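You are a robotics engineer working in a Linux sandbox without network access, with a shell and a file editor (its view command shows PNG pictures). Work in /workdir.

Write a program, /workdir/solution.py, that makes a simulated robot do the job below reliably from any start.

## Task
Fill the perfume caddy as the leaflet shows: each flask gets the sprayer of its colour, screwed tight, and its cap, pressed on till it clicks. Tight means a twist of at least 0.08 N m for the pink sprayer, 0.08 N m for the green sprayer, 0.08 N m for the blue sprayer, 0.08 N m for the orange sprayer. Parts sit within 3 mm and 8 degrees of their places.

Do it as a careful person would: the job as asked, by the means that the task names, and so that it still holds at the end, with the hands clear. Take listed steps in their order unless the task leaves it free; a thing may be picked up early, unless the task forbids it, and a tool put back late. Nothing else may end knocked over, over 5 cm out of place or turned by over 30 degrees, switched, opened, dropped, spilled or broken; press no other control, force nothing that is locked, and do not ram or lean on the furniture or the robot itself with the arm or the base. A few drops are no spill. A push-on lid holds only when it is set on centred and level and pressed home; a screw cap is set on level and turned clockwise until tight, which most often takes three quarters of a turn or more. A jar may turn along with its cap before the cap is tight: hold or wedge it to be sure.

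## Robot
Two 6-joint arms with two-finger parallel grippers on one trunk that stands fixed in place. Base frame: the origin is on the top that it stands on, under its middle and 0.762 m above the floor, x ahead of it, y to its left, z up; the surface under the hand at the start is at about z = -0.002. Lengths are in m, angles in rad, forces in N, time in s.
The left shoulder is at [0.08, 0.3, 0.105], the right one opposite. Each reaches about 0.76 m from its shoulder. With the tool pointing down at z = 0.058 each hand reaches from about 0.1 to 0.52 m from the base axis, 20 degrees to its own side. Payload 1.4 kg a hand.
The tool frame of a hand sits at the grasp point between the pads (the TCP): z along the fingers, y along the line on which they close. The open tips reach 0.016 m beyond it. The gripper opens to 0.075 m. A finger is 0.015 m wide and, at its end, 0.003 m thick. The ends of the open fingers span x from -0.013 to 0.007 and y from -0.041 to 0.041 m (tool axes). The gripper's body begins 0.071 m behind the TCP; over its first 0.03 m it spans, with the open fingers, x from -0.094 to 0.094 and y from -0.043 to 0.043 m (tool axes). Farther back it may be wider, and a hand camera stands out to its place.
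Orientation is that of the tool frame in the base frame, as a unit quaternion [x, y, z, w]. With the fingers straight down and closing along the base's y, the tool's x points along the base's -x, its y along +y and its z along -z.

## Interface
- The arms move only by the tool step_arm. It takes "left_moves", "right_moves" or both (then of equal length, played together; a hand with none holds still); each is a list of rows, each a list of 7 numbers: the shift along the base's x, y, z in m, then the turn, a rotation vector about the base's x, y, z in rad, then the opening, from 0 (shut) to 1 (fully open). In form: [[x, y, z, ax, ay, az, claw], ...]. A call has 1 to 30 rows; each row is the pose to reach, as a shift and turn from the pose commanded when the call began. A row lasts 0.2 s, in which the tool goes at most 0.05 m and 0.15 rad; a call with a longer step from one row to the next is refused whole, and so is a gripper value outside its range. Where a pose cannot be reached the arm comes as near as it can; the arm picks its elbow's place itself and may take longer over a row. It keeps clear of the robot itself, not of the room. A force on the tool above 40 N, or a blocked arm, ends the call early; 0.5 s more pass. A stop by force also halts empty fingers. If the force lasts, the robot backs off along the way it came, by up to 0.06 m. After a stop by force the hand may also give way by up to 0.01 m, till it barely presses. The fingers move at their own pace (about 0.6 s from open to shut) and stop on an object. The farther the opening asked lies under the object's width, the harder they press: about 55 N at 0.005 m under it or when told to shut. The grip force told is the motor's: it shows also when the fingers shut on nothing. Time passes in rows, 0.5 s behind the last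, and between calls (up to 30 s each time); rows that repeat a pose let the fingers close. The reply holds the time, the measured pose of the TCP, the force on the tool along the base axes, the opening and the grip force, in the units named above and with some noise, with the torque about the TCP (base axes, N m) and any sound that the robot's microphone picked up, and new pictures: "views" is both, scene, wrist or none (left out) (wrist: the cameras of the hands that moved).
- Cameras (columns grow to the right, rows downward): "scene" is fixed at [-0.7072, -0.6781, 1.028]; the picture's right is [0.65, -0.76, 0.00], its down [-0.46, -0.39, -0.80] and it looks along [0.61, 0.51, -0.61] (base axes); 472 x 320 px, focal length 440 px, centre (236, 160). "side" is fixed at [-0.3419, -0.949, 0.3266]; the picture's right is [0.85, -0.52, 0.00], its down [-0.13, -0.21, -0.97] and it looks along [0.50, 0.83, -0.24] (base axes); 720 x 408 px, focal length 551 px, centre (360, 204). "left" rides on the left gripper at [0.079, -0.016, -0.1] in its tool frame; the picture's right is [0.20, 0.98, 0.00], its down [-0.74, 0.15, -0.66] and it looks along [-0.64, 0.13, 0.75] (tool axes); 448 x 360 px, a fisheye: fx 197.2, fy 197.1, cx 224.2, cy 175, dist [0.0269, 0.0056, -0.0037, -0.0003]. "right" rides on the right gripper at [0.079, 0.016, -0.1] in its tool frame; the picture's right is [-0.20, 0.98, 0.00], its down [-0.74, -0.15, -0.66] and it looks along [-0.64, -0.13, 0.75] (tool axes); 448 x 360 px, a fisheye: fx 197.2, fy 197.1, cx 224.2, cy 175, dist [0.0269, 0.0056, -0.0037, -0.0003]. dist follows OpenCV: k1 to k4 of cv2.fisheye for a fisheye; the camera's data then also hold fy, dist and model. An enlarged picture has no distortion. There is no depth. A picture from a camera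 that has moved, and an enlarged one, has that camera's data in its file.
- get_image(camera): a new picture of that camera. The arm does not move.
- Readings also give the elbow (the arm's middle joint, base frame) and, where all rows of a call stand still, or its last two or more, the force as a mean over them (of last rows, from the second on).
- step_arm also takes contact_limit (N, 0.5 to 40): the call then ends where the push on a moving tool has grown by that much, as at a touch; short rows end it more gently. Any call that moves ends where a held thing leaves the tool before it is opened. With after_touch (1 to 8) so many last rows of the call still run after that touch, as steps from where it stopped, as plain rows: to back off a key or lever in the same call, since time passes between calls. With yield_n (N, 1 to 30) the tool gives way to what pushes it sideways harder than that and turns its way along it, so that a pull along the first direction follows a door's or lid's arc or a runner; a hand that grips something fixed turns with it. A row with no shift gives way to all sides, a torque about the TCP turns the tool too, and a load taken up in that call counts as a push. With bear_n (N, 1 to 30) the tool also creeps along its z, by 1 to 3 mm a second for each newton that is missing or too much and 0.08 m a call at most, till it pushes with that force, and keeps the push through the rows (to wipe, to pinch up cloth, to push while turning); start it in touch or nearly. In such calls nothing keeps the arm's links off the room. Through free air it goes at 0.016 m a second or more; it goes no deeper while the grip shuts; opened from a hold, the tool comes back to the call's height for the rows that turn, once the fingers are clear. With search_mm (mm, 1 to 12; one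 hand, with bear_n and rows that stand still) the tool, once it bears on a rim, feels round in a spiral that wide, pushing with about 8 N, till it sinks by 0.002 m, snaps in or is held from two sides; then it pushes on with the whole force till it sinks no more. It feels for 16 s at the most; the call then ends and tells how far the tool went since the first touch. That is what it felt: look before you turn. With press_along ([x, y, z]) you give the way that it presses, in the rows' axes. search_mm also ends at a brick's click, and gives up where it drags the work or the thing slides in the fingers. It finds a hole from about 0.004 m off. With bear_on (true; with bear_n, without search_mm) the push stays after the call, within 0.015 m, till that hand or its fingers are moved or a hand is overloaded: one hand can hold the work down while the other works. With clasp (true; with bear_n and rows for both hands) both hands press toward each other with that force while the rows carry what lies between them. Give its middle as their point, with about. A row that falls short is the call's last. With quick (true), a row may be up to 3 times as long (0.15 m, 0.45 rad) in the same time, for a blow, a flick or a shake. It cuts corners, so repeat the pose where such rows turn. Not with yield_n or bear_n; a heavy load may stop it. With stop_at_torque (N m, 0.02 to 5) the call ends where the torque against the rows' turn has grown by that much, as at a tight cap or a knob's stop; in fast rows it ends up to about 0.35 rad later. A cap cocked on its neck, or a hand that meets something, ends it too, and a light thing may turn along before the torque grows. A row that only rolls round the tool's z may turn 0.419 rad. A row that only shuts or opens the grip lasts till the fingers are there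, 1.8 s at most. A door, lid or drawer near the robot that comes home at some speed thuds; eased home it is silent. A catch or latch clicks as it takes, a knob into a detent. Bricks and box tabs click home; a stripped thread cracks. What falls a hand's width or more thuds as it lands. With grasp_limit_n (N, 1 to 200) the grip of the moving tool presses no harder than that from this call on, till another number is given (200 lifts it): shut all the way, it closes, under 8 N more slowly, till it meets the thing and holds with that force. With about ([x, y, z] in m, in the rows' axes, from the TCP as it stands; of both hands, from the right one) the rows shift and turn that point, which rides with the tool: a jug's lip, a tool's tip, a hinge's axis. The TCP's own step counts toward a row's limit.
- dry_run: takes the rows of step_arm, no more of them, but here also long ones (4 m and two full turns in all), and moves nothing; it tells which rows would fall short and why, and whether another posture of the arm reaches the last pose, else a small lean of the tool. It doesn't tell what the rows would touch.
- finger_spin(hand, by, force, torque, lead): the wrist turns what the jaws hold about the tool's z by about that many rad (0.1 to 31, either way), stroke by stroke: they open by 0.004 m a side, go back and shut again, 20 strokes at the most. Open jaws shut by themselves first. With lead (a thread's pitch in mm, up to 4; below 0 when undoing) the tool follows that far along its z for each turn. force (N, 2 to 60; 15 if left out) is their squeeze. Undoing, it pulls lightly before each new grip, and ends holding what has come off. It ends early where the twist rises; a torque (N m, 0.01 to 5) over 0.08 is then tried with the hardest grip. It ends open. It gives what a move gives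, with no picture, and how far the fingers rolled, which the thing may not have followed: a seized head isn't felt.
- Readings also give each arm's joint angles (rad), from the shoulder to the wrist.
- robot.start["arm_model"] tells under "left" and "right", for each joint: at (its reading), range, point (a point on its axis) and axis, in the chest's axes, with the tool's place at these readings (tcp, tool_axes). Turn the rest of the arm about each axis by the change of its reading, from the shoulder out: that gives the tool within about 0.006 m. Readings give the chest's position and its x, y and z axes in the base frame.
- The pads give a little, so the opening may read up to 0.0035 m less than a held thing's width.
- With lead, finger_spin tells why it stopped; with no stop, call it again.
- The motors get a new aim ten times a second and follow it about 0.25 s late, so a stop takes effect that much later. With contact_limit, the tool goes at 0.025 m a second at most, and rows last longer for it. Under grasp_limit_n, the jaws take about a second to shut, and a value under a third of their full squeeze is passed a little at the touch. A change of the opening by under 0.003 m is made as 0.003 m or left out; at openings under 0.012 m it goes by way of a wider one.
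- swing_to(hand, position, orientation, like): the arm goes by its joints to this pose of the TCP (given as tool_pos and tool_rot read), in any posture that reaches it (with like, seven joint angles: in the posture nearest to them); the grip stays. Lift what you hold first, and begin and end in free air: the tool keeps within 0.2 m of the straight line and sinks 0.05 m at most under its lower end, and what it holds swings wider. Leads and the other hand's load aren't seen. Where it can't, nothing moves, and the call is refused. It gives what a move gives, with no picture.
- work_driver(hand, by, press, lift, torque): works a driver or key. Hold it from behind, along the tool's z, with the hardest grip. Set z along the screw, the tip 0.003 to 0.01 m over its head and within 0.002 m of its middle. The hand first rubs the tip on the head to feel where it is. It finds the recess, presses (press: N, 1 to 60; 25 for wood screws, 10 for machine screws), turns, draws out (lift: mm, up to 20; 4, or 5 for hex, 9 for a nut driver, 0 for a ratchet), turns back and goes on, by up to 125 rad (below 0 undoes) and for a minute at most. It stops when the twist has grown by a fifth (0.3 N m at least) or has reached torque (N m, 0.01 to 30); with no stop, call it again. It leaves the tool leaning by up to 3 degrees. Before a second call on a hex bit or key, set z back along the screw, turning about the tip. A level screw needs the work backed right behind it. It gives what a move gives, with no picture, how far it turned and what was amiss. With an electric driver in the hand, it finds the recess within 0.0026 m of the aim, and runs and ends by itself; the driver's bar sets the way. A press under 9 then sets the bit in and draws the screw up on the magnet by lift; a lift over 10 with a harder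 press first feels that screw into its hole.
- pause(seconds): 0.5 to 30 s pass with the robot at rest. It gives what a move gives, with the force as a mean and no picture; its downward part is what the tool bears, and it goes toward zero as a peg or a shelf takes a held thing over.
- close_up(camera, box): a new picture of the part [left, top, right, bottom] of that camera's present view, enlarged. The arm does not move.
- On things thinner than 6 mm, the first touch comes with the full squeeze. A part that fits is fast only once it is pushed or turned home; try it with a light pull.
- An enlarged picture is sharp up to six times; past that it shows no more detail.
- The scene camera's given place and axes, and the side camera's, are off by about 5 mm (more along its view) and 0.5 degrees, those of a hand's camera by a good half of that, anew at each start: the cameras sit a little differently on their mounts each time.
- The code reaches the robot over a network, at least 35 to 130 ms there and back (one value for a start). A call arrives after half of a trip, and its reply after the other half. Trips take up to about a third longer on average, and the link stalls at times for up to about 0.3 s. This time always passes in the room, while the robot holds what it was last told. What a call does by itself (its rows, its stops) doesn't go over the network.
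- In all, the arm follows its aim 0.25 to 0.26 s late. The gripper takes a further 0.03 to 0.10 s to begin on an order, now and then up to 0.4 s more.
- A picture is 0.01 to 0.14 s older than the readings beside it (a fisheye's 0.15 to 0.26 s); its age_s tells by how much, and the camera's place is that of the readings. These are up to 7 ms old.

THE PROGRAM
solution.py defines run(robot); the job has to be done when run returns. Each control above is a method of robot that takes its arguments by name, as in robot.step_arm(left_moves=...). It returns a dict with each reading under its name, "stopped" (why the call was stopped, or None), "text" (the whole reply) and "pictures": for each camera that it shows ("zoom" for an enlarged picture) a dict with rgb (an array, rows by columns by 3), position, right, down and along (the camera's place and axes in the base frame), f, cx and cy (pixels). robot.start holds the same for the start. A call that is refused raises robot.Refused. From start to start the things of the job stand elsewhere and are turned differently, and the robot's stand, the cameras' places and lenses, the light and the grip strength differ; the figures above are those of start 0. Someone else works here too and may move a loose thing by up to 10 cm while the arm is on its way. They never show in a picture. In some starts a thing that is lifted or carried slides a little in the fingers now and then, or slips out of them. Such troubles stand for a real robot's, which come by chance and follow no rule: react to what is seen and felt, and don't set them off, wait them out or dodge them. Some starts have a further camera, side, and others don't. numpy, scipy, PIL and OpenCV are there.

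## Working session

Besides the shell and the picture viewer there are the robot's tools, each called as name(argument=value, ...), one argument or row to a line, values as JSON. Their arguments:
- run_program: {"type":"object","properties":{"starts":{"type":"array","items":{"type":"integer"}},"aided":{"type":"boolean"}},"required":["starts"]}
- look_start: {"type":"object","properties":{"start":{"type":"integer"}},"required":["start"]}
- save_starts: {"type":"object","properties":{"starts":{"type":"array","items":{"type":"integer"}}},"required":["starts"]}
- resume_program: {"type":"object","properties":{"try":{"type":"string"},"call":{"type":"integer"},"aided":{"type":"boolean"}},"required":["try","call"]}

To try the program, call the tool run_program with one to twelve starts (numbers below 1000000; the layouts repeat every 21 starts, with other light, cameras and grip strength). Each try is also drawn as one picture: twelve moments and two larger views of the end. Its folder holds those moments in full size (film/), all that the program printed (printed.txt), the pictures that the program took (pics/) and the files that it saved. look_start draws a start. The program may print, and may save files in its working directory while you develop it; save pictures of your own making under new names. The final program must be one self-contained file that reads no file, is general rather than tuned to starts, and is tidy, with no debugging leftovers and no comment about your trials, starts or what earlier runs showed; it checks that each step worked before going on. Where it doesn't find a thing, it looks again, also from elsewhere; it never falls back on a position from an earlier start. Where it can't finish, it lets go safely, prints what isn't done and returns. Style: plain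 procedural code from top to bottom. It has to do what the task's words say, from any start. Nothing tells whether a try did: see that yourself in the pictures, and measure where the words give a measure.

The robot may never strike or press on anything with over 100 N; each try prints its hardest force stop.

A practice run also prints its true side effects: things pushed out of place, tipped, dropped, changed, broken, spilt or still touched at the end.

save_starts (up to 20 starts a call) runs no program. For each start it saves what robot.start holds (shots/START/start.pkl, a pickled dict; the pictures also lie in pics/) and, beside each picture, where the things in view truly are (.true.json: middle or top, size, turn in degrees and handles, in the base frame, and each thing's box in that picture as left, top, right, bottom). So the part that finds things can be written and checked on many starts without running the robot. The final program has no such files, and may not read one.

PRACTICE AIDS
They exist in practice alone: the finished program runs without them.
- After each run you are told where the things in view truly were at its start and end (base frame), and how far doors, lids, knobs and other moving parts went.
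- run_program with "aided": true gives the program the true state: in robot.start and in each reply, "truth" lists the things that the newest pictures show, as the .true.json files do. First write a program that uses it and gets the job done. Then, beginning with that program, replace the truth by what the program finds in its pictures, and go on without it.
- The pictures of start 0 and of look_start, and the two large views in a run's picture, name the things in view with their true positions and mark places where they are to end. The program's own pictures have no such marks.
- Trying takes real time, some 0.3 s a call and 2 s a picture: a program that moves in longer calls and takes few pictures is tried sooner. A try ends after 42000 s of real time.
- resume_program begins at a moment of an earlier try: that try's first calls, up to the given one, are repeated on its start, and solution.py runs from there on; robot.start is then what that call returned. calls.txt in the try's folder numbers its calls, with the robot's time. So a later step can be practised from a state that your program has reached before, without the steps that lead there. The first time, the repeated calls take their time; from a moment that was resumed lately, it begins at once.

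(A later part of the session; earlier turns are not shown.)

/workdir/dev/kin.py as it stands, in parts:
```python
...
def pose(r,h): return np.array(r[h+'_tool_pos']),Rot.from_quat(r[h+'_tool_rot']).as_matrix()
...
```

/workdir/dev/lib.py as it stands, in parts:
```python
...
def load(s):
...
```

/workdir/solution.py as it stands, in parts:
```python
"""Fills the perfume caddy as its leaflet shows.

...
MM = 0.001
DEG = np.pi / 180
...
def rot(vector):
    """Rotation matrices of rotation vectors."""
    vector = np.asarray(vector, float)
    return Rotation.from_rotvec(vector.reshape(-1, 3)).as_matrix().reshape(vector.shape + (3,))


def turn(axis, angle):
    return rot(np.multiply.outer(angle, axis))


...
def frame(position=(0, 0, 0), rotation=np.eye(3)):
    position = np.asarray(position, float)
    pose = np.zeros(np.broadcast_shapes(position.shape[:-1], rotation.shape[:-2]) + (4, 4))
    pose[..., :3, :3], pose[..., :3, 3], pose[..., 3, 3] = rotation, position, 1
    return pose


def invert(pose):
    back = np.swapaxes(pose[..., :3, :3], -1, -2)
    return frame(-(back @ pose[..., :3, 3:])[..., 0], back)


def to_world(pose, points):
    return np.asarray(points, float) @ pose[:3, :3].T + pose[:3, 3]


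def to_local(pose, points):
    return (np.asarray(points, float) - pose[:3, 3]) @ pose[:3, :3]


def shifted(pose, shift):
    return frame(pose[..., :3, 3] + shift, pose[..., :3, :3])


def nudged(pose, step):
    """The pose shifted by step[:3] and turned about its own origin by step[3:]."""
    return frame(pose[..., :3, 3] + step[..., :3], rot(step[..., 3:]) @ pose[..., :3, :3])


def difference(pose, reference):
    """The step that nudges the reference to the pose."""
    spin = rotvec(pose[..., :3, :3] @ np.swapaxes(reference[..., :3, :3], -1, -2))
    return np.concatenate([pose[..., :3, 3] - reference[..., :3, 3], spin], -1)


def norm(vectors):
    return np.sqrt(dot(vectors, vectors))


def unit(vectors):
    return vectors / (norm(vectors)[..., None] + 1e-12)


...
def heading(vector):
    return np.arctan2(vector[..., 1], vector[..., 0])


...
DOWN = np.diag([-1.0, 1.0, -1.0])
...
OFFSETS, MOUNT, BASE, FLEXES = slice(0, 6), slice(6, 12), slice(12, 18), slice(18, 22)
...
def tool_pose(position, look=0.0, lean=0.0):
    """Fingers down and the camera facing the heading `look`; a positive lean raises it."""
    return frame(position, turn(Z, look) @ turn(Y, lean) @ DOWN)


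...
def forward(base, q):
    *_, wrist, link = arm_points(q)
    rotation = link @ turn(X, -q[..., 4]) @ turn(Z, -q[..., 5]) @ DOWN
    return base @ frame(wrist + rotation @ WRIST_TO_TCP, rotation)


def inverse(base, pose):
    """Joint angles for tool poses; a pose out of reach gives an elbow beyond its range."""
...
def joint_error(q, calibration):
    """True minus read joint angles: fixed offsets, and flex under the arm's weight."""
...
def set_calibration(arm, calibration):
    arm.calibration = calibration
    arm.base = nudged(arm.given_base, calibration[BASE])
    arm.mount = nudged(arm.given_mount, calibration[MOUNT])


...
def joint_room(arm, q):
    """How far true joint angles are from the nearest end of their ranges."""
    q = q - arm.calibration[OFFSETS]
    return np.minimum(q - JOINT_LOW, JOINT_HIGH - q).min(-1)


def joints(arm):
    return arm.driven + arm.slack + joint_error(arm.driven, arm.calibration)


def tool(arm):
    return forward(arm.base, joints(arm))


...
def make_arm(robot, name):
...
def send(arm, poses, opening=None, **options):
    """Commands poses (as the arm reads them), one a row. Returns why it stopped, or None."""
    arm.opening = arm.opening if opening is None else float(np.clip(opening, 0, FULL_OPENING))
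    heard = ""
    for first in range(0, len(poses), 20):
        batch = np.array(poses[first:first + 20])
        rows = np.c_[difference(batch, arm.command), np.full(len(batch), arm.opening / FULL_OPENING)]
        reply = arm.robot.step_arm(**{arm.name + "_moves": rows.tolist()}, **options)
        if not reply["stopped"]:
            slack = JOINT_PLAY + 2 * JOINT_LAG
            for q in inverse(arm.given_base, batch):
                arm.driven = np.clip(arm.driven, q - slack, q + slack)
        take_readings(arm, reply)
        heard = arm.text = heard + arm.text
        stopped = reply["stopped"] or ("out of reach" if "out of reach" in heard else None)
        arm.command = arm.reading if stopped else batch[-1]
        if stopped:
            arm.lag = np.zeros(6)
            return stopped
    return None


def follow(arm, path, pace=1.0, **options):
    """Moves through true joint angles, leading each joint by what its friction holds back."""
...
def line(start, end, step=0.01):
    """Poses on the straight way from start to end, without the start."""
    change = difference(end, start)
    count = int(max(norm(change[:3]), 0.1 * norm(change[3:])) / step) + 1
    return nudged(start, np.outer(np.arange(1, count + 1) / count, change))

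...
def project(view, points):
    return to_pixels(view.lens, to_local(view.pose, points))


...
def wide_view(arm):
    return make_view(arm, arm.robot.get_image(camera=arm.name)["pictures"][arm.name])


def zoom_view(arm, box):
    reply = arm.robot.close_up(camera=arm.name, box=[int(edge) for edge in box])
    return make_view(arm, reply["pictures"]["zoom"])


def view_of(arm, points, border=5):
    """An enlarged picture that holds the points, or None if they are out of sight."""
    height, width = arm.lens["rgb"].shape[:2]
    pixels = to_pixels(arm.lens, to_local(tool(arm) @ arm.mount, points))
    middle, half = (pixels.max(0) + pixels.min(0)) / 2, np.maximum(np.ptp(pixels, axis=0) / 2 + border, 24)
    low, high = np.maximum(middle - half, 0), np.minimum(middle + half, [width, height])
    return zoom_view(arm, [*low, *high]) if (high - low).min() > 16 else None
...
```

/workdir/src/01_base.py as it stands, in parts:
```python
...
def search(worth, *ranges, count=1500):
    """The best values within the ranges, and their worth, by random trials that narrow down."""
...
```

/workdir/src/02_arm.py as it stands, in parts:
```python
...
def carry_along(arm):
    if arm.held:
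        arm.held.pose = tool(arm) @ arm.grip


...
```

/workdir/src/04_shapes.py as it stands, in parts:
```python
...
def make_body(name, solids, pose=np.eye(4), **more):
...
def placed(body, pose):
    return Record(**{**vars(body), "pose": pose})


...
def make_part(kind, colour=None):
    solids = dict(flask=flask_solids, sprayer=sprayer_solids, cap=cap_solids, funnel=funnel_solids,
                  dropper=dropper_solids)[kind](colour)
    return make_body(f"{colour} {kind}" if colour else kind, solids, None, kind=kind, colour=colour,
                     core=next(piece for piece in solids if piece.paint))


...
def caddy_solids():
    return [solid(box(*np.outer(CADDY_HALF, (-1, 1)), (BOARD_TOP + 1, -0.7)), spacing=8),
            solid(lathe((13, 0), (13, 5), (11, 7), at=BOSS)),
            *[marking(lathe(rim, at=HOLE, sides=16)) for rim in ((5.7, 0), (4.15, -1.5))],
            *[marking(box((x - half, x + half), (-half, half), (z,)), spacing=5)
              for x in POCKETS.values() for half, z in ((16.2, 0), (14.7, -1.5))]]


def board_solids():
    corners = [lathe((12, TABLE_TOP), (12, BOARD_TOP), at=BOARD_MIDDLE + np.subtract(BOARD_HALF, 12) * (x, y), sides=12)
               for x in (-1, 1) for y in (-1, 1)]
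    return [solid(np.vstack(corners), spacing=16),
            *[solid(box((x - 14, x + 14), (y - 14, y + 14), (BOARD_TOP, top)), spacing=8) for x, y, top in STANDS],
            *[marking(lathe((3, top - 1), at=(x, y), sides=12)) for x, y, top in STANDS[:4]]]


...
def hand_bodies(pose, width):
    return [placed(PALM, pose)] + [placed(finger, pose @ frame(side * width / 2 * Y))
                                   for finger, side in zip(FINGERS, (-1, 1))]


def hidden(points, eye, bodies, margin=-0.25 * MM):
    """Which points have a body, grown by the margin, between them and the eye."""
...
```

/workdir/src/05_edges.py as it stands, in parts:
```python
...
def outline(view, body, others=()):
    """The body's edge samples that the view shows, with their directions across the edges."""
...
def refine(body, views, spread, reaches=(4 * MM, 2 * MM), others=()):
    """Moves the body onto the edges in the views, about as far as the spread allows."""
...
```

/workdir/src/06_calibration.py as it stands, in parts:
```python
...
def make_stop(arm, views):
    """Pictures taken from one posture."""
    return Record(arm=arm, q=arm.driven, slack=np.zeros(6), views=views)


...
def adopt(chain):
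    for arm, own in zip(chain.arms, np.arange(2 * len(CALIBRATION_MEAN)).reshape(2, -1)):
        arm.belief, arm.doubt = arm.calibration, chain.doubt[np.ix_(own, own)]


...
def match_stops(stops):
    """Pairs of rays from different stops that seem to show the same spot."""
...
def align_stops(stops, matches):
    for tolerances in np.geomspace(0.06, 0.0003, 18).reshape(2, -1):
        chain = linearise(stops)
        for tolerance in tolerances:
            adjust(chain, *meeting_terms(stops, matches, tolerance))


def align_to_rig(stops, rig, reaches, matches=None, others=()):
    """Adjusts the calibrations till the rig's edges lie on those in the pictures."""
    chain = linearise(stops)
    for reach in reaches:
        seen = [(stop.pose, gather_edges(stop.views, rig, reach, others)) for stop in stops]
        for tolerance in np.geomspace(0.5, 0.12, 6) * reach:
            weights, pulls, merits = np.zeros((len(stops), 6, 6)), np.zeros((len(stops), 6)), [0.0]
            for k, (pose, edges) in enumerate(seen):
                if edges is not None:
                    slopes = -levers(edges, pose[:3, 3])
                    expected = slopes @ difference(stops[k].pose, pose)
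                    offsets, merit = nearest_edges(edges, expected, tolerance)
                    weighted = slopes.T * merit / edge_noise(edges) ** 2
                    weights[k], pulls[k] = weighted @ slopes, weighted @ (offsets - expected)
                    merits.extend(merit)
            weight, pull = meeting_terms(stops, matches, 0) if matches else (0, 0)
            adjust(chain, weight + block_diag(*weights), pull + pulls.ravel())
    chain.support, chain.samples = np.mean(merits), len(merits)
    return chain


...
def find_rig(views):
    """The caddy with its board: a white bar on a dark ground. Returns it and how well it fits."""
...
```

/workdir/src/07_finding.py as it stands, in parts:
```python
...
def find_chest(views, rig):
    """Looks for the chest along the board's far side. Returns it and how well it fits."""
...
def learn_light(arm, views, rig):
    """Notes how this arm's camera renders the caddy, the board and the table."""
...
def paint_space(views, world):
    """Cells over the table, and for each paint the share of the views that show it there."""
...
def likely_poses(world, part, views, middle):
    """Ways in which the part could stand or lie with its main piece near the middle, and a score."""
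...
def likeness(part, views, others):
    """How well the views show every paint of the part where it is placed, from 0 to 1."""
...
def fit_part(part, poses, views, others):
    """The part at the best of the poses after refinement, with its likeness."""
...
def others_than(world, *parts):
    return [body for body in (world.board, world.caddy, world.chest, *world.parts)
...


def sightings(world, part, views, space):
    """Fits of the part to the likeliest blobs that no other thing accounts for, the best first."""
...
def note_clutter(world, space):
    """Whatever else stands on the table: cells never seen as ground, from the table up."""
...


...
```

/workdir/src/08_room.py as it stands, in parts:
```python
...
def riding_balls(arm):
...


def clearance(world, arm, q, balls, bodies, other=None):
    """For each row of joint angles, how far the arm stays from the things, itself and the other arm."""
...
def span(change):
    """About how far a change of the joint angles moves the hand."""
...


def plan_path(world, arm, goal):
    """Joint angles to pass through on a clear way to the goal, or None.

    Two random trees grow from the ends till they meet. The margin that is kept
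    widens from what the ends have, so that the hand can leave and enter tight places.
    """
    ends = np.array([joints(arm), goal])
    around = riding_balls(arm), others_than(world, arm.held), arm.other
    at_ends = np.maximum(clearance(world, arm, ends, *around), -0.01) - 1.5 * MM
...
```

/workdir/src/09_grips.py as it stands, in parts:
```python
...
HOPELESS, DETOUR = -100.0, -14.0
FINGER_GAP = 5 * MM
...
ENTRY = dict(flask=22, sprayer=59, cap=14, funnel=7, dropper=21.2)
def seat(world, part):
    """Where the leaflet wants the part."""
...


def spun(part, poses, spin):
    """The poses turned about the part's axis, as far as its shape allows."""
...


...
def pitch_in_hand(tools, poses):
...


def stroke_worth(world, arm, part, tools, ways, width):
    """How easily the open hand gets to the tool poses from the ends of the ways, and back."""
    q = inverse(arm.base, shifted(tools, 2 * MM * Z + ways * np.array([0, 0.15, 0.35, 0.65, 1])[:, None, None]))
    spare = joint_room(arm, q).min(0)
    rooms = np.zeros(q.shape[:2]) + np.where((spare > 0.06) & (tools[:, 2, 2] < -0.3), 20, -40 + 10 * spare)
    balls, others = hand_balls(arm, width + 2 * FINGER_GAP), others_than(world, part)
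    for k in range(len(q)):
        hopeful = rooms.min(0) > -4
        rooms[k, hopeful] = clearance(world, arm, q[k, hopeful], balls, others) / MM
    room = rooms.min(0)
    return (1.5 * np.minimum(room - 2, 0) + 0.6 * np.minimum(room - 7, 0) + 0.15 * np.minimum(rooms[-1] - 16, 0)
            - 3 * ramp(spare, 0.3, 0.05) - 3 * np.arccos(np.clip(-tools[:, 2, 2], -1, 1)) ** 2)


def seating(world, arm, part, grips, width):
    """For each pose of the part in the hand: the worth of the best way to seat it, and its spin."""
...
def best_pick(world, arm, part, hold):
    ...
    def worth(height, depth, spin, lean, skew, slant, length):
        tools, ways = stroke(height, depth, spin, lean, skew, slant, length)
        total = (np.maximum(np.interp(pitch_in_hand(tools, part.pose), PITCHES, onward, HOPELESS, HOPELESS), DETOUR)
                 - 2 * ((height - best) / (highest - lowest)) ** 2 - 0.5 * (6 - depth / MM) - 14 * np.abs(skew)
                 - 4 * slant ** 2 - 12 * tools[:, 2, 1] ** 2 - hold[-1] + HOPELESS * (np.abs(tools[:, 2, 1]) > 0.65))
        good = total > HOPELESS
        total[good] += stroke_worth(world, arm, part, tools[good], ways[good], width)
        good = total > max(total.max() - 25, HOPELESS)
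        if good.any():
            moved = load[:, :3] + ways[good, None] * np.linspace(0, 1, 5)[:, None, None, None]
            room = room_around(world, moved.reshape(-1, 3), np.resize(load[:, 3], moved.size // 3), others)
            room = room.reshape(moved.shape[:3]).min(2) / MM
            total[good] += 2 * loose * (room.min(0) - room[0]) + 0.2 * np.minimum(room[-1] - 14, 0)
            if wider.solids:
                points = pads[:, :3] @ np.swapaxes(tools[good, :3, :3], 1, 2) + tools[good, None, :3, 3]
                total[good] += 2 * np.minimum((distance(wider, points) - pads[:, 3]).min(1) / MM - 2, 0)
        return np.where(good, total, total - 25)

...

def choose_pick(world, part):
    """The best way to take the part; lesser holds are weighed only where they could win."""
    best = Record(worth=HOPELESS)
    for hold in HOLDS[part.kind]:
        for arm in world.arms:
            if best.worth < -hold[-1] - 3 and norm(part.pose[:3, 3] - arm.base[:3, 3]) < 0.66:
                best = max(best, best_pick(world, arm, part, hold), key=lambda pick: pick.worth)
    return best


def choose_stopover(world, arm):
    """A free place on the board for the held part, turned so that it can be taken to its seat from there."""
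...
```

```bash
cd /workdir && python3 - <<'E'
p='src/09_grips.py'; s=open(p).read()
s=s.replace("np.array([0, 0.15, 0.35, 0.65, 1])[:, None, None]","np.linspace(0, 1, 9)[:, None, None] ** 1.3")
s=s.replace("np.linspace(0, 1, 5)[:, None, None, None]","np.linspace(0, 1, 9)[:, None, None, None]")
open(p,'w').write(s)
p='src/06_calibration.py'; s=open(p).read()
open(p,'w').write(s)
E
cat > src/10_looking.py <<'E'


# ---------------------------------------------------------------- moving and looking

# Tool poses high over the table for the first survey: x, y, z (m), look and lean (degrees).
SURVEY = dict(
    right=[(0.27, -0.30, 0.15, 0, 0), (0.22, -0.41, 0.15, -5, 0), (0.28, -0.46, 0.17, -60, -10),
           (0.36, -0.42, 0.15, -115, 20), (0.39, -0.44, 0.16, -10, -8), (0.37, -0.42, 0.15, 75, 10),
           (0.22, -0.43, 0.15, 65, 20), (0.30, -0.29, 0.15, 95, 25), (0.30, -0.13, 0.14, 135, 5),
           (0.26, -0.03, 0.17, 60, -10), (0.265, -0.04, 0.14, -35, 18), (0.24, -0.16, 0.17, 0, -8),
           (0.29, -0.20, 0.14, -80, -15), (0.28, -0.27, 0.13, 30, 8)],
    left=[(0.27, 0.30, 0.15, 0, 0), (0.21, 0.28, 0.15, 40, 0), (0.33, 0.28, 0.15, 100, 20),
          (0.34, 0.32, 0.17, -15, -8), (0.32, 0.30, 0.15, -95, 25), (0.22, 0.24, 0.15, -70, 0),
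          (0.30, 0.12, 0.14, -135, 5), (0.27, -0.04, 0.16, -90, -15), (0.26, -0.07, 0.17, -45, -22),
          (0.26, 0.04, 0.135, 30, 18), (0.28, 0.14, 0.14, 65, -15), (0.24, 0.16, 0.15, -5, 0)])
ALIKE = 0.3


class Setback(Exception):
    """A step that didn't work out, and may be tried anew."""


def survey_joints(arm):
    rows = np.array(SURVEY[arm.name])
    return inverse(arm.base, tool_pose(rows[:, :3], rows[:, 3] * DEG, rows[:, 4] * DEG))


def parking_joints(arm):
    return inverse(arm.base, tool_pose([0.2, 0.38 * arm.side, 0.15], 0.5 * arm.side))


def straight(arm, pose, pace=0.4, **options):
    return follow(arm, inverse(arm.base, line(tool(arm), pose)), pace, **options)


def set_opening(arm, opening, **options):
    send(arm, [arm.command], opening, **options)


def go(world, arm, goal):
    """Moves to these joint angles by a clear way."""
    path = plan_path(world, arm, goal)
    if path is None:
        raise Setback(f"no clear way for the {arm.name} arm")
    for q in path:
        stopped = follow(arm, q, 0.7 if arm.held else 1.0)
        if stopped:
            raise Setback(f"the {arm.name} arm stopped on its way: {stopped}")


def park(world, arm):
    if span(joints(arm) - parking_joints(arm)) > 0.03:
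        go(world, arm, parking_joints(arm))


def scenery(world, *parts):
    """Everything but the given parts that may hide something from a camera."""
    return others_than(world, *parts) + [body for arm in world.arms for body in hand_bodies(tool(arm), arm.width)]


def survey(robot):
    """Looks over the table with both hands, calibrates the arms and finds the things."""
    left, right = arms = [make_arm(robot, name) for name in ("left", "right")]
    left.other, right.other, stops = right, left, []
    for arm in arms:
        straight(arm, tool_pose([0.25, 0.3 * arm.side, 0.15]), 1.0)
    for arm in (right, left):
        for q in survey_joints(arm):
            follow(arm, q)
            stops.append(make_stop(arm, overview(arm)))
        follow(arm, parking_joints(arm))
    matches, wide = match_stops(stops), [stop.views[0] for stop in stops]
    align_stops(stops, matches)
    rig, _ = find_rig(wide)
    adopt(align_to_rig(stops, rig, (8 * MM, 5 * MM, 3 * MM), matches))
    parts = [make_part(kind, colour) for kind in ("flask", "sprayer", "cap") for colour in COLOURS]
    world = Record(arms=arms, rig=rig, board=make_body("board", board_solids(), rig.pose), chest=find_chest(wide, rig)[0],
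                   caddy=make_body("caddy", caddy_solids(), rig.pose), parts=parts + [make_part("funnel"), make_part("dropper")])
    for arm in arms:
        learn_light(arm, wide, rig)
    space, views = paint_space(wide, world), [view for stop in stops for view in stop.views]
    for part in world.parts:
        part.guesses = [fit.pose for fit in sightings(world, part, views, space)]
        part.pose = part.guesses.pop(0) if part.guesses else None
    note_clutter(world, space)
    return world


def resting_view(arm):
    """The wide picture, once the arm has come to rest."""
    send(arm, [arm.command])
    return wide_view(arm)


def overview(arm):
    return [resting_view(arm), zoom_view(arm, [100, 8, 230, 160]), zoom_view(arm, [218, 8, 348, 160])]


def look(world, arm, points):
    """An enlarged picture of the points. The arm's calibration is trimmed on the rig for this posture."""
    views = [view for view in (resting_view(arm), view_of(arm, points)) if view]
    stop = make_stop(arm, views)
    set_calibration(arm, arm.belief)
    align_to_rig([stop], world.rig, (4 * MM, 2.5 * MM), others=scenery(world, world.board, world.caddy))
    arm.slack = stop.slack
    carry_along(arm)
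    return views[-1]


def viewpoint(world, arm, points, blocking, sights=(), height=0.6):
    """Joint angles from which the arm's camera sees the points, from another side than the earlier sights."""
    middle, here, balls, others = points.mean(0), joints(arm), riding_balls(arm), others_than(world, arm.held)

    def aimed(look, lean, skew, apart, up, aside):
        target = arm.mount[:3, 3] + unit(np.stack([up, aside, 1 + 0 * up], -1)) * apart[..., None]
        return frame(middle, turn(Z, look) @ turn(X, skew) @ turn(Y, lean) @ DOWN) @ frame(-target)

    def worth(*values):
        poses = aimed(*values)
        q, eyes = inverse(arm.base, poses), (poses @ arm.mount)[:, :3, 3]
        total = -20 * values[3] - 3 * span(q - here) - 4 * np.abs(unit(eyes - middle)[:, 2] - height) + HOPELESS
        for sight in sights:
            total -= 12 * np.maximum(np.abs(unit(eyes - middle) @ unit(sight - middle)) - 0.5, 0)
        good = joint_room(arm, q) > 0.08
        total[good] += np.minimum(clearance(world, arm, q[good], balls, others, arm.other) / MM - 15, 0) - HOPELESS
        total[good] -= 14 * np.mean([hidden(eyes[good], point, blocking, 2 * MM) for point in points], 0)
        return total

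    values, _ = search(worth, (-3.1, 3.1), (-1.1, 0.7), (-0.6, 0.6), (0.15, 0.33), (-0.45, -0.05), (-0.3, 0.3))
    q = inverse(arm.base, aimed(*values))
    if clearance(world, arm, q[None], balls, others, arm.other)[0] < 8 * MM:
        raise Setback(f"no place for the {arm.name} arm to look from")
    return q


def spine(part):
    """A few points along the part's axis."""
    return to_world(part.pose, np.linspace(0.8 * part.corners[:, 2].min(), 0.8 * part.corners[:, 2].max(), 5)[:, None] * Z)


def surroundings(part, margin):
    return (to_world(part.pose, part.corners)[::3, None] + box(*[(-margin, margin)] * 3)).reshape(-1, 3)


def nearest_arm(world, point):
    return min(world.arms, key=lambda arm: norm(arm.base[:3, 3] - point))


def inspect(world, part):
    """Looks at where the part is thought to be from two sides, and tells whether it is there."""
    arm, others, part.views = nearest_arm(world, part.pose[:3, 3]), others_than(world, part), []
    park(world, arm.other)
    for _ in range(2):
        go(world, arm, viewpoint(world, arm, spine(part), others, [view.pose[:3, 3] for view in part.views]))
        part.views.append(look(world, arm, surroundings(part, 12 * MM)))
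    _, poses = likely_poses(world, part, part.views, to_world(part.pose, part.core.middle))
    fit = fit_part(part, [part.pose] + poses, part.views, others)
    part.pose, part.likeness = fit.pose, fit.likeness
    return fit.likeness > ALIKE


def locate(world, part):
    """Makes sure where the part is."""
    if not inspect(world, part):
        raise Setback(f"the {part.name} isn't to be seen")
E
cat > src/11_handling.py <<'E'


# ---------------------------------------------------------------- handling the parts

SQUEEZE = 25


def take(world, part):
    """Grips the part and lifts it. Returns the arm that holds it."""
    pick = choose_pick(world, part)
    if pick.worth < -60:
        raise Setback(f"no way to take the {part.name}")
    arm, planned = pick.arm, part.pose
    park(world, arm.other)
    set_opening(arm, pick.width + 2 * FINGER_GAP)
    go(world, arm, inverse(arm.base, shifted(pick.tool, pick.way)))
    part.views.append(look(world, arm, surroundings(part, 5 * MM)))
    refine(part, part.views[-1:], np.array([1, 1, 0.4, 5, 5, 10]) * MM, (3 * MM, 2 * MM), scenery(world, part))
    grip = invert(pick.tool) @ planned
    goal = part.pose @ invert(grip)
    if straight(arm, goal):
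        raise Setback(f"the hand met something on its way to the {part.name}")
    home_in(arm, goal)
    set_opening(arm, 0, grasp_limit_n=SQUEEZE)
    send(arm, [arm.command] * 2)
    arm.held, arm.grip, arm.hold_width = part, centred(invert(tool(arm)) @ part.pose), pick.width
    part.upright = part.pose[2, 2] > 0.8 and part.kind != "sprayer"
    stopped = straight(arm, shifted(tool(arm), pick.way))
    if stopped or not -4.5 * MM < arm.width - pick.width < 2.5 * MM:
        raise Setback(f"the {part.name} isn't in the hand as planned")
    return arm


def centred(grip):
    """A pose in the hand as the closing pads leave it: with its axis midway between them."""
    axis = grip[:3, 2]
    return frame(grip[:3, 3] * (1, 0, 1), rot(np.cross(axis, unit(axis * (1, 0, 1)))) @ grip[:3, :3])


def home_in(arm, goal, tolerance=0.7 * MM):
    """Takes out what the joints' friction has left of the way to the goal."""
    for _ in range(3):
        miss = difference(goal, tool(arm))
        if norm(miss[:3] * (1, 1, 0.6)) > tolerance:
            send(arm, [nudged(arm.command, 0.7 * np.clip(miss, -3 * MM, 3 * MM))])


def let_go(arm, rise=0.03):
    set_opening(arm, arm.hold_width + 2 * FINGER_GAP)
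    arm.held = None
    straight(arm, shifted(tool(arm), rise * Z))


def put_down(world, arm):
    """Lays the held part where it is easier to take."""
    goal = choose_stopover(world, arm).pose @ invert(arm.grip)
    go(world, arm, inverse(arm.base, shifted(goal, 0.04 * Z)))
    look(world, arm, surroundings(arm.held, 5 * MM))
    straight(arm, goal)
    let_go(arm, 0.04)


def flask_of(world, part):
    return next(each for each in world.parts if each.colour == part.colour)


def check_grip(world, arm, witness):
    """Measures how the held part sits in the hand, over its seat."""
    part = arm.held
    target = placed(part, seat(world, part))
    points = np.vstack([surroundings(part, 4 * MM), surroundings(target, 4 * MM)])
    views = [look(world, arm, points)]
    if witness:
        watched = to_world(part.pose, np.outer([-8 * MM, 0, 0.015], Z) + part.corners[:, 2].min() * Z)
        go(world, arm.other, viewpoint(world, arm.other, watched, scenery(world, part), [views[0].pose[:3, 3]], 0.35))
        views.append(look(world, arm.other, points))
    refine(part, views, np.array([1.5, 1.5, 1.5, 50, 50, 50]) * MM, (5 * MM, 3 * MM, 2 * MM), scenery(world, part))
    arm.grip = invert(tool(arm)) @ part.pose
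    part.views = views


def lower(arm, goal, heights):
    """Lowers the hand through the heights over the goal. Returns how high over the goal it stays."""
    drift = np.zeros(3)
    for height in heights:
        straight(arm, shifted(goal, height * Z - drift), 0.15)
        miss = difference(tool(arm), goal)[:3]
        if miss[2] > height + 3.5 * MM:
            break
        drift += 0.3 * miss * (1, 1, 0)
    return miss[2]


def set_in(world, arm):
    """Brings the held part to its seat and lets go of it there."""
    part = arm.held
    entry = ENTRY[part.kind] * MM
    _, spin = seating(world, arm, part, arm.grip[None], arm.hold_width)
    target = spun(part, seat(world, part), spin[0])
    go(world, arm, inverse(arm.base, shifted(target, (entry + 10 * MM) * Z) @ invert(arm.grip)))
    check_grip(world, arm, part.kind == "sprayer")
    goal = target @ invert(arm.grip)
    straight(arm, shifted(goal, (entry + 3 * MM) * Z), 0.15)
    home_in(arm, shifted(goal, (entry + 3 * MM) * Z), 0.5 * MM)
    left = lower(arm, goal, [*np.arange(entry - 5 * MM, 3 * MM, -8 * MM), -2 * MM])
    if left > 3 * MM:
        raise Setback(f"the {part.name} doesn't go in")
    let_go(arm, entry + 10 * MM)


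def bring(world, part):
    """Takes the part to its seat, by way of the board where it has to be gripped anew."""
    for _ in range(3):
        locate(world, part)
        arm = take(world, part)
        if seating(world, arm, part, arm.grip[None], arm.hold_width)[0][0] > DETOUR - 3:
            return set_in(world, arm)
        put_down(world, arm)
    raise Setback(f"no grip found that sets the {part.name} in")
E
cat > dev/harness.py <<'E'


# ================================================================ DEV HARNESS
import pickle, os, time, traceback, functools, sys
np.set_printoptions(suppress=True, precision=1, linewidth=200)
H = Record(calls=0, truth={}, time=0, depth=0, world=None, n=0, out=open('log.txt', 'w'), last=None, start=int(os.getcwd().split('start')[-1].split('_')[0]) if 'start' in os.getcwd() else -1)
def say(*a):
    H.out.write('%4d %6.1f %s%s\n' % (H.calls, H.time, ' ' * H.depth, ' '.join(str(x) for x in a))); H.out.flush()
class Spy:
    def __init__(s, r): s.r = r; s.start = r.start; s.Refused = r.Refused; s.note(r.start)
    def note(s, rep):
        H.time = rep.get('time', H.time)
        for t in rep.get('truth', []):
            w = t['name'].split(); n = (w[0] + ' ' + w[-1]) if w[0] in COLOURS else 'funnel' if 'funnel' in w else t['name']; H.truth[n] = dict(t, call=H.calls)
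    def __getattr__(s, n):
        def f(**k):
            H.calls += 1; rep = getattr(s.r, n)(**k); s.note(rep); H.last = rep
            extra = [l for l in rep['text'].split('\n') if l.strip() and not l.startswith(('time', 'left_', 'right_', 'chest', 'truth'))]
            if n not in ('get_image', 'close_up') and (rep['stopped'] or any('sound' in l.lower() or 'heard' in l.lower() for l in extra) or n != 'step_arm'): say('!!', n, rep['stopped'], ' / '.join(extra)[:500])
            return rep
        return f
def rig(p): return to_local(H.world.board.pose, p) * 1000
def where(pose): return '%s tilt %.1f head %.0f' % (rig(pose[:3, 3]), np.arccos(np.clip(pose[2, 2], -1, 1)) / DEG, heading(pose[:3, 2 if pose[2, 2] < .99 else 0] @ H.world.board.pose[:3, :3]) / DEG)
def true(name):
    t = H.truth.get(name)
    if not t: return ''
    return 'TRUE@%d %s tilt %s yaw %s' % (t['call'], rig(np.array(t['centre']) - H.world.bias), t['tilt'], t['yaw'])
def mid(p):
    c = to_world(p.pose, (p.corners.min(0) + p.corners.max(0)) / 2); return 'mid %s' % rig(c)
def overlay(v, bodies, others=()):
    im = np.ascontiguousarray((255 * (v.rgb[..., ::-1] / 255.) ** .75).astype(np.uint8))
    for b in bodies:
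        for u in project(v, outline(v, b, others).points): cv2.circle(im, tuple((u * 8).round().astype(int).tolist()), 7, (0, 255, 255), -1, cv2.LINE_AA, 3)
    return im
def snap(tag, views, bodies=(), others=()):
    ims = [overlay(v, bodies, others) for v in views]; h = 400
    cv2.imwrite('v%04d_%s.jpg' % (H.calls, tag.replace(' ', '_')), np.hstack([cv2.resize(i, (int(i.shape[1] * h / i.shape[0]), h), interpolation=cv2.INTER_AREA) for i in ims]))
class Packer(pickle.Pickler):
    def persistent_id(s, o): return 'robot' if isinstance(o, Spy) else None
def dump(name, obj):
    with open(name, 'wb') as f: Packer(f).dump(obj)
def undump(name, robot=None):
    u = pickle.Unpickler(open(name, 'rb')); u.persistent_load = lambda _: robot; return u.load()
def checkpoint(world, tag):
    keep = [getattr(p, 'views', None) for p in world.parts]
    for p in world.parts: p.views = []
    dump('c%04d.pkl' % H.calls, world); say('CHECKPOINT', tag)
    for p, v in zip(world.parts, keep): p.views = v
def restore(robot, name, call):
    H.world = undump('/workdir/runs/%s/c%04d.pkl' % (name, call), robot); H.calls = call; return H.world
def watch(name, after=None, before=None):
    if name not in globals(): return
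    f = globals()[name]
    @functools.wraps(f)
    def g(*a, **k):
        if before: before(*a, **k)
        H.depth += 1
        try: r = f(*a, **k)
        except Setback as e:
            if not getattr(e, 'told', 0): say('SETBACK in', name, ':', e); e.told = 1
            raise
        finally: H.depth -= 1
        if after: after(r, *a, **k)
        return r
    globals()[name] = g
def d6(e): return '%s%s' % (e[:3] * 1000, e[3:] / DEG)
def _survey(w, robot):
    H.world = w; t = H.truth.get('perfume caddy')
    w.bias = np.array(t['centre']) + [0, 0, .0105] - w.caddy.pose[:3, 3] if t else np.zeros(3)
    say('survey: bias', w.bias * 1000, 'rig', w.rig.pose[:3, 3] * 1000)
    for p in w.parts: say(' ', p.name, p.pose is not None and where(p.pose) + ' ' + mid(p), true(p.name))
watch('survey', _survey)
def _align(c, stops, *a, **k): H.support = '%.2f/%d' % (c.support, c.samples)
watch('align_to_rig', _align)
def _prelook(w, arm, *a): H.cam = forward(nudged(arm.given_base, arm.belief[BASE]), arm.driven + joint_error(arm.driven, arm.belief))
watch('look', lambda v, w, arm, *a: say('look', arm.name, 'trim', d6(difference(tool(arm), H.cam)), H.support), _prelook)
def _inspect(r, w, p):
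    say('inspect', p.name, r, '%.2f' % p.likeness, where(p.pose), mid(p), true(p.name)); snap('insp ' + p.name, p.views, [p], others_than(w, p))
watch('inspect', _inspect)
watch('choose_pick', lambda k, w, p: k.worth > HOPELESS and say('pick', k.arm.name, 'worth %.0f w%.0f h%.0f d%.0f lean %.0f skew %.0f slant %.0f pitch %.0f' % (k.worth, k.width * 1e3, *k.values[:2] * 1e3, *k.values[3:6] / DEG, pitch_in_hand(k.tool, p.pose) / DEG)))
def grip_text(arm): return 'w %.1f grip %s pitch %.1f side %.1f' % (arm.width * 1e3, arm.grip[:3, 3] * 1e3, pitch_in_hand(np.eye(4), arm.grip) / DEG, arm.grip[1, 2] / DEG)
watch('take', lambda arm, w, p: say('took', p.name, grip_text(arm)))
def _grip(r, w, arm, *a):
    p = arm.held; say('check_grip', grip_text(arm), 'like %.2f' % likeness(p, p.views, scenery(w, p)), mid(p), true(p.name)); snap('grip ' + p.name, p.views, [p, w.caddy], scenery(w, p, w.caddy))
watch('check_grip', _grip)
watch('home_in', lambda r, arm, goal, *a: say('home_in', d6(difference(tool(arm), goal))))
watch('straight', lambda r, arm, goal, *a, **k: H.world and say('straight', arm.name[0], rig(goal[:3, 3]), 'miss', d6(difference(tool(arm), goal)), 'F', arm.force, 'w %.1f' % (arm.width * 1e3)))
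def _t(*a): H.t0 = time.process_time()
watch('plan_path', lambda r, w, arm, g: (r is None or len(r) > 1) and say('path', arm.name, r and len(r), '%.1fs' % (time.process_time() - H.t0)), _t)
watch('bring', lambda r, w, p: say('brought', p.name), lambda w, p: checkpoint(w, p.name))
E
cat > dev/main1.py <<'E'
def run(robot):
    robot=Spy(robot)
    try:
        world=survey(robot)
        for p in world.parts[:5]: bring(world,p)
    except Exception as e:
        say(traceback.format_exc()); print(repr(e))
    checkpoint(H.world,'end')
E
cat > tools/b.sh <<'E'
#!/bin/bash
cd /workdir; cat src/*.py dev/harness.py "$@" > solution.py; python3 -m pyflakes solution.py 2>/dev/null | head; python3 -c "compile(open('solution.py').read(),'s','exec')"
E
chmod +x tools/b.sh; tools/b.sh dev/main1.py
```

```text
(no output)
```

run_program(
  starts=[2,6],
  aided=true,
)

```text
start 2: the program ran to its end; ended at 408 s after 331 calls; force stops 0; side effects: sc pump pink is still touched; picture: runs/011_start2/film.png
truly, at the start (base frame, m): pink scent flask middle [0.32, 0.181, 0.037], turned 176.0 degrees; green scent flask middle [0.262, 0.279, 0.037], turned 62.0 degrees; blue scent flask middle [0.361, -0.452, 0.037], turned 10.0 degrees; orange scent flask middle [0.421, -0.445, 0.037], turned 126.0 degrees; little funnel middle [0.406, -0.212, 0.021], turned 33.0 degrees; dropper middle [0.357, -0.31, 0.03], turned 64.0 degrees; pink sprayer middle [0.379, 0.233, 0.014], turned -171.0 degrees; pink flask cap middle [0.254, 0.184, 0.017], turned -107.0 degrees; green sprayer middle [0.335, 0.13, 0.014], turned 65.0 degrees; green flask cap middle [0.269, 0.128, 0.017], turned -143.0 degrees; blue sprayer middle [0.397, -0.12, 0.045], turned -91.0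 degrees; blue flask cap middle [0.232, -0.362, 0.017], turned -33.0 degrees; orange sprayer middle [0.398, -0.045, 0.045], turned -91.0 degrees; orange flask cap middle [0.259, -0.418, 0.017], turned -6.0 degrees; nail polish cap middle [0.504, 0.244, 0.042], turned -94.0 degrees; nail polish cap middle [0.515, 0.324, 0.042], turned -85.0 degrees
truly, at the end (base frame, m): pink scent flask middle [0.293, -0.04, 0.044], turned 179.0 degrees; green scent flask middle [0.292, -0.099, 0.043], turned -90.0 degrees; blue scent flask middle [0.292, -0.16, 0.043], turned 90.0 degrees; orange scent flask middle [0.291, -0.22, 0.043], turned 180.0 degrees; little funnel middle [0.406, -0.212, 0.021], turned 33.0 degrees; dropper middle [0.357, -0.31, 0.03], turned 64.0 degrees; pink sprayer middle [0.293, -0.041, 0.069], turned -29.0 degrees; pink flask cap middle [0.254, 0.184, 0.017], turned -107.0 degrees; green sprayer middle [0.335, 0.13, 0.014], turned 65.0 degrees; green flask cap middle [0.269, 0.128, 0.017], turned -143.0 degrees; blue sprayer middle [0.397, -0.12, 0.045], turned -91.0 degrees; blue flask cap middle [0.232, -0.362, 0.017], turned -33.0 degrees; orange sprayer middle [0.398, -0.045, 0.045], turned -91.0 degrees; orange flask cap middle [0.259, -0.418, 0.017], turned -6.0 degrees; purple work board middle [0.313, -0.064, 0.025], turned -91.0 degrees; perfume caddy middle [0.292, -0.157, 0.021], turned -91.0 degrees
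Setback("the pink sprayer doesn't go in")

start 6: the program ran to its end; ended at 368 s after 322 calls; force stops 0; side effects: sc pump pink is still touched; picture: runs/011_start6/film.png
truly, at the start (base frame, m): pink scent flask middle [0.377, 0.31, 0.033], turned 24.0 degrees; green scent flask middle [0.32, 0.169, 0.033], turned -123.0 degrees; blue scent flask middle [0.43, -0.375, 0.033], turned -144.0 degrees; orange scent flask middle [0.239, -0.379, 0.033], turned 5.0 degrees; little funnel middle [0.445, -0.308, 0.017], turned 111.0 degrees; dropper middle [0.238, -0.316, 0.025], turned -179.0 degrees; pink sprayer middle [0.317, 0.314, 0.009], turned -81.0 degrees; pink flask cap middle [0.284, 0.24, 0.012], turned 36.0 degrees; green sprayer middle [0.231, 0.165, 0.009], turned 24.0 degrees; green flask cap middle [0.441, 0.307, 0.012], turned 177.0 degrees; blue sprayer middle [0.42, -0.04, 0.042], turned 175.0 degrees; blue flask cap middle [0.288, -0.36, 0.012], turned -171.0 degrees; orange sprayer middle [0.385, -0.066, 0.009], turned -17.0 degrees; orange flask cap middle [0.337, -0.402, 0.012], turned 142.0 degrees; nail polish cap middle [0.513, 0.253, 0.038], turned -93.0 degrees; nail polish bottle middle [0.513, 0.253, 0.016], turned -93.0 degrees
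truly, at the end (base frame, m): pink scent flask middle [0.307, -0.034, 0.039], turned -89.0 degrees; green scent flask middle [0.307, -0.093, 0.039], turned -180.0 degrees; blue scent flask middle [0.308, -0.155, 0.039], turned -89.0 degrees; orange scent flask middle [0.308, -0.214, 0.039], turned 0.0 degrees; little funnel middle [0.445, -0.308, 0.017], turned 111.0 degrees; dropper middle [0.238, -0.316, 0.025], turned -179.0 degrees; pink sprayer middle [0.307, -0.034, 0.061], turned 95.0 degrees; pink flask cap middle [0.284, 0.24, 0.012], turned 36.0 degrees; green sprayer middle [0.231, 0.165, 0.009], turned 24.0 degrees; green flask cap middle [0.441, 0.307, 0.012], turned 177.0 degrees; blue sprayer middle [0.42, -0.04, 0.042], turned 175.0 degrees; blue flask cap middle [0.288, -0.36, 0.012], turned -171.0 degrees; orange sprayer middle [0.385, -0.066, 0.009], turned -17.0 degrees; orange flask cap middle [0.337, -0.402, 0.012], turned 142.0 degrees; purple work board middle [0.327, -0.059, 0.021], turned -90.0 degrees; perfume caddy middle [0.308, -0.151, 0.016], turned -90.0 degrees
Setback("the pink sprayer doesn't go in")
```

```bash
cd /workdir && sed -n '1,42p' runs/011_start2/log.txt | cut -c1-190; echo ...; awk '/CHECKPOINT pink sprayer/,0' runs/011_start2/log.txt | cut -c1-190 | head -50; ls runs/011_start2/*.jpg
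```

```text
 134  113.8 survey: bias [-7.9 -4.1 -1.2] rig [ 299.9 -152.9   32.7]
 134  113.8   pink flask [-337.1   24.9    6. ] tilt 0.3 head 177 mid [-337.1   24.9    6. ] TRUE@134 [-338.1   26.5    5.5] tilt 0 yaw 176.0
 134  113.8   green flask [-435.3  -34.     6.3] tilt 0.2 head 153 mid [-435.3  -34.     6.3] TRUE@134 [-435.9  -31.9    5.5] tilt 0 yaw 62.0
 134  113.8   blue flask [294.6  72.    5.9] tilt 0.2 head 101 mid [294.6  72.    5.9] TRUE@134 [294.7  70.3   5.5] tilt 0 yaw 10.0
 134  113.8   orange flask [287.7 132.    5.9] tilt 0.3 head 126 mid [287.7 132.    5.9] TRUE@134 [287.4 130.2   5.5] tilt 0 yaw 126.0
 134  113.8   pink sprayer [-405.5   80.9  -16.8] tilt 90.7 head -171 mid [-389.7   83.6  -16.6] TRUE@134 [-390.4   85.3  -17.5] tilt 90 yaw -171.0
 134  113.8   green sprayer [-279.6   54.5  -16.9] tilt 90.6 head 66 mid [-286.1   39.9  -16.7] TRUE@134 [-287.2   41.8  -17.5] tilt 90 yaw 65.0
 134  113.8   blue sprayer [-37.  104.8  30.3] tilt 0.4 head 88 mid [-37.1 104.8  14.3] TRUE@134 [-37.5 104.8  13.5] tilt 0 yaw -91.0
 134  113.8   orange sprayer [-112.   105.2   30.5] tilt 0.2 head 87 mid [-112.   105.2   14.5] TRUE@134 [-112.5  105.5   13.5] tilt 0 yaw -91.0
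 134  113.8   pink cap [-340.3  -41.   -14.2] tilt 0.4 head 70 mid [-340.3  -41.   -14. ] TRUE@134 [-340.8  -39.5  -14.5] tilt 0 yaw -107.0
 134  113.8   green cap [-284.3  -26.   -14.1] tilt 0.3 head 96 mid [-284.3  -26.   -14. ] TRUE@134 [-284.9  -24.2  -14.5] tilt 0 yaw -143.0
 134  113.8   blue cap [205.5 -57.9 -14.2] tilt 0.3 head 89 mid [205.5 -57.9 -14. ] TRUE@134 [205.3 -59.1 -14.5] tilt 0 yaw -33.0
 134  113.8   orange cap [261.5 -30.1 -14.2] tilt 0.3 head 92 mid [261.5 -30.1 -14.1] TRUE@134 [261.1 -31.9 -14.5] tilt 0 yaw -6.0
 134  113.8   funnel [ 54.9 115.  -10. ] tilt 1.0 head 91 mid [ 54.9 115.  -10. ] TRUE@134 [ 54.5 114.2 -10.5] tilt 0 yaw 33.0
 134  113.8   dropper [152.6  67.   -1.1] tilt 0.4 head 89 mid [152.6  67.   -0.6] TRUE@134 [152.7  65.7  -1.5] tilt 0 yaw 64.0
 134  113.8 CHECKPOINT pink flask
 138  147.0   look left trim [-0.8 -0.1 -0.8][-0.   0.1  0. ] 0.70/455
 138  147.0   path left 2 0.1s
 143  151.8   look left trim [-0.1 -0.3 -0.2][-0.1  0.  -0. ] 0.68/210
 143  151.8  inspect pink flask True 0.52 [-337.1   24.6    6. ] tilt 0.3 head 177 mid [-337.1   24.6    6. ] TRUE@143 [-338.1   26.5    5.5] tilt 0 yaw 176.0
 143  151.8   pick left worth -0 w28 h10 d6 lean -15 skew 0 slant -1 pitch -15
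 144  155.1   path left 3 0.1s
 150  162.1   look left trim [-0.1  0.1  0.2][-0.  0.  0.] 0.72/389
 151  164.1   straight l [-338.9   25.3   25.9] miss [1.2 1.3 0.2][ 0.1 -0.2  0.2] F [-0.9  0.9  1.3] w 38.1
 153  165.8   home_in [ 0.1 -0.1 -0.9][ 0.  -0.1 -0. ]
 156  169.9   straight l [-339.    25.1   78.1] miss [-0.6  1.2 -2.5][ 0.2  0.3 -0.1] F [ 0.  -2.  -0.8] w 27.7
 156  169.9  took pink flask w 27.7 grip [ 4.   0.  18.4] pitch -14.9 side -0.0
 156  169.9  path left 2 0.1s
 161  175.3   look left trim [ 0.1 -0.1 -0.3][0.  0.  0.1] 0.65/467
 161  175.3  check_grip w 27.7 grip [ 3.7  0.2 18.6] pitch -15.4 side 0.3 like 0.51 mid [-117.3   -1.4   41.1] TRUE@161 [-118.    -1.5   41.5] tilt 0 yaw 179.0
 162  176.9  straight l [-118.4   -0.3   55.9] miss [-1.5  0.8 -4.3][0.7 0.4 0.1] F [ 3.2 -2.8  0.6] w 27.7
 165  179.4  home_in [-0.7 -0.1 -1.2][ 0.5  0.2 -0. ]
 166  180.8  straight l [-118.4   -0.3   47.9] miss [-0.9  0.4 -2.8][ 0.4  0.1 -0. ] F [ 3.1 -3.2  0.4] w 27.7
 167  182.1  straight l [-118.3   -0.    39.9] miss [-1.3  0.5 -3.3][ 0.3 -0.  -0. ] F [ 3.6 -3.4  1.5] w 27.7
 168  183.5  straight l [-118.2    0.3   28.9] miss [-1.5  0.8  1.1][ 0.2 -0.1 -0. ] F [-3.7  4.8  1.4] w 27.7
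 170  186.2  straight l [-118.9   -1.2   62. ] miss [-0.2 -0.3 -0.9][ 0.3  0.1 -0. ] F [ 5.1 -6.1  0.8] w 37.8
 170  186.2 brought pink flask
 170  186.2 CHECKPOINT green flask
 170  186.2   path left 3 0.2s
 176  194.4   look left trim [ 0.2  0.3 -0.6][ 0.  -0.1 -0. ] 0.67/101
 176  194.4   path left 2 0.1s
 181  200.2   look left trim [ 0.1 -0.2 -0. ][ 0.  0. -0.] 0.72/419
...
 288  345.1 CHECKPOINT pink sprayer
 288  345.1   path right 2 0.1s
 294  353.5   look left trim [-0.2 -0.   0.1][-0.  0.  0.] 0.70/275
 294  353.5   path left 2 0.1s
 299  358.9   look left trim [ 0.  -0.   0.1][-0. -0.  0.] 0.65/172
 299  358.9  inspect pink sprayer True 0.58 [-405.8   81.1  -17.4] tilt 90.3 head -170 mid [-390.    83.8  -17.3] TRUE@299 [-390.4   85.3  -17.5] tilt 90 yaw -171.0
 299  358.9   pick left worth -10 w13 h18 d4 lean -43 skew 0 slant -9 pitch 47
 300  365.1   path left 2 0.1s
 305  372.1   look left trim [-0.6 -0.4 -0.5][-0.   0.2 -0.1] 0.71/219
 306  374.3   straight l [-431.3   76.5   -7.7] miss [-0.6  0.3 -0.2][0.2 0.1 0.3] F [2.4 1.3 1. ] w 22.7
 307  375.2   home_in [-0.6  0.2 -0.3][0.1 0.1 0.3]
 310  379.4   straight l [-438.7   71.9   47.7] miss [-1.6 -0.3 -1.6][-0.1  0.1  0.2] F [ 0.1 -1.4 -2.3] w 11.8
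 310  379.4  took pink sprayer w 11.8 grip [-14.    0.   22.1] pitch 46.8 side 0.0
 310  379.4  path left 2 0.1s
 316  389.9   look left trim [-0.2 -0.1  0. ][ 0.   0.1 -0. ] 0.71/487
 320  394.6   look right trim [ 0.2 -0.1 -0.4][-0.  -0.1  0. ] 0.69/498
 320  394.6  check_grip w 11.8 grip [-13.7   0.1  21.8] pitch 46.3 side 0.2 like 0.56 mid [-117.5   -0.5   93.1] TRUE@320 [-118.     0.5   92.5] tilt 0 yaw -28.0
 321  396.2  straight l [-122.5    3.   128. ] miss [ 0.1 -0.4  0.4][-0.1  0.3  0.1] F [0.4 1.1 2.4] w 11.8
 324  398.8  home_in [-0.   0.3 -2.4][ 0.4  0.2 -0.1]
 325  400.1  straight l [-122.5    3.   120. ] miss [ 0.7 -0.2  0.5][ 0.  -0.3 -0.1] F [0.5 0.4 2.3] w 11.8
 326  401.3  straight l [-122.6    2.8  112. ] miss [ 0.6 -0.2  0. ][ 0.1 -0.2 -0. ] F [ 0.3 -0.7  1.2] w 11.8
 327  402.5  straight l [-122.6    2.7  104. ] miss [0.1 0.2 0.4][ 0.1 -0.2 -0. ] F [0.1 0.6 1.5] w 11.8
 328  403.8  straight l [-122.5    2.8   96. ] miss [-0.3  0.2  0.2][ 0.1 -0.2 -0. ] F [-1.2  0.9  1.4] w 11.8
 329  405.0  straight l [-122.5    2.9   88. ] miss [-0.2 -0.1 -0.1][ 0.1 -0.2 -0. ] F [-2.   2.   0.6] w 11.8
 330  406.2  straight l [-122.5    3.    80. ] miss [-0.5  0.  -0.4][ 0.1 -0.1 -0. ] F [0.8 0.1 1.2] w 11.8
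 331  407.4  straight l [-122.5    3.2   72. ] miss [-0.  -1.4  6.4][-0.6 -0.1 -0.1] F [-0.4  1.1  4.1] w 11.8
 331  407.4  SETBACK in bring : the pink sprayer doesn't go in
 331  407.4 Traceback (most recent call last):
  File "solution.py", line 1693, in run
    for p in world.parts[:5]: bring(world,p)
                              ~~~~~^^^^^^^^^
  File "solution.py", line 1656, in g
    try: r = f(*a, **k)
             ~^^^^^^^^^
  File "solution.py", line 1596, in bring
    return set_in(world, arm)
  File "solution.py", line 1586, in set_in
    raise Setback(f"the {part.name} doesn't go in")
<run_path>.Setback: the pink sprayer doesn't go in

 331  407.4 CHECKPOINT end
runs/011_start2/v0143_insp_pink_flask.jpg
runs/011_start2/v0161_grip_pink_flask.jpg
runs/011_start2/v0181_insp_green_flask.jpg
runs/011_start2/v0200_grip_green_flask.jpg
runs/011_start2/v0222_insp_blue_flask.jpg
runs/011_start2/v0241_grip_blue_flask.jpg
runs/011_start2/v0261_insp_orange_flask.jpg
runs/011_start2/v0279_grip_orange_flask.jpg
runs/011_start2/v0299_insp_pink_sprayer.jpg
runs/011_start2/v0320_grip_pink_sprayer.jpg
```

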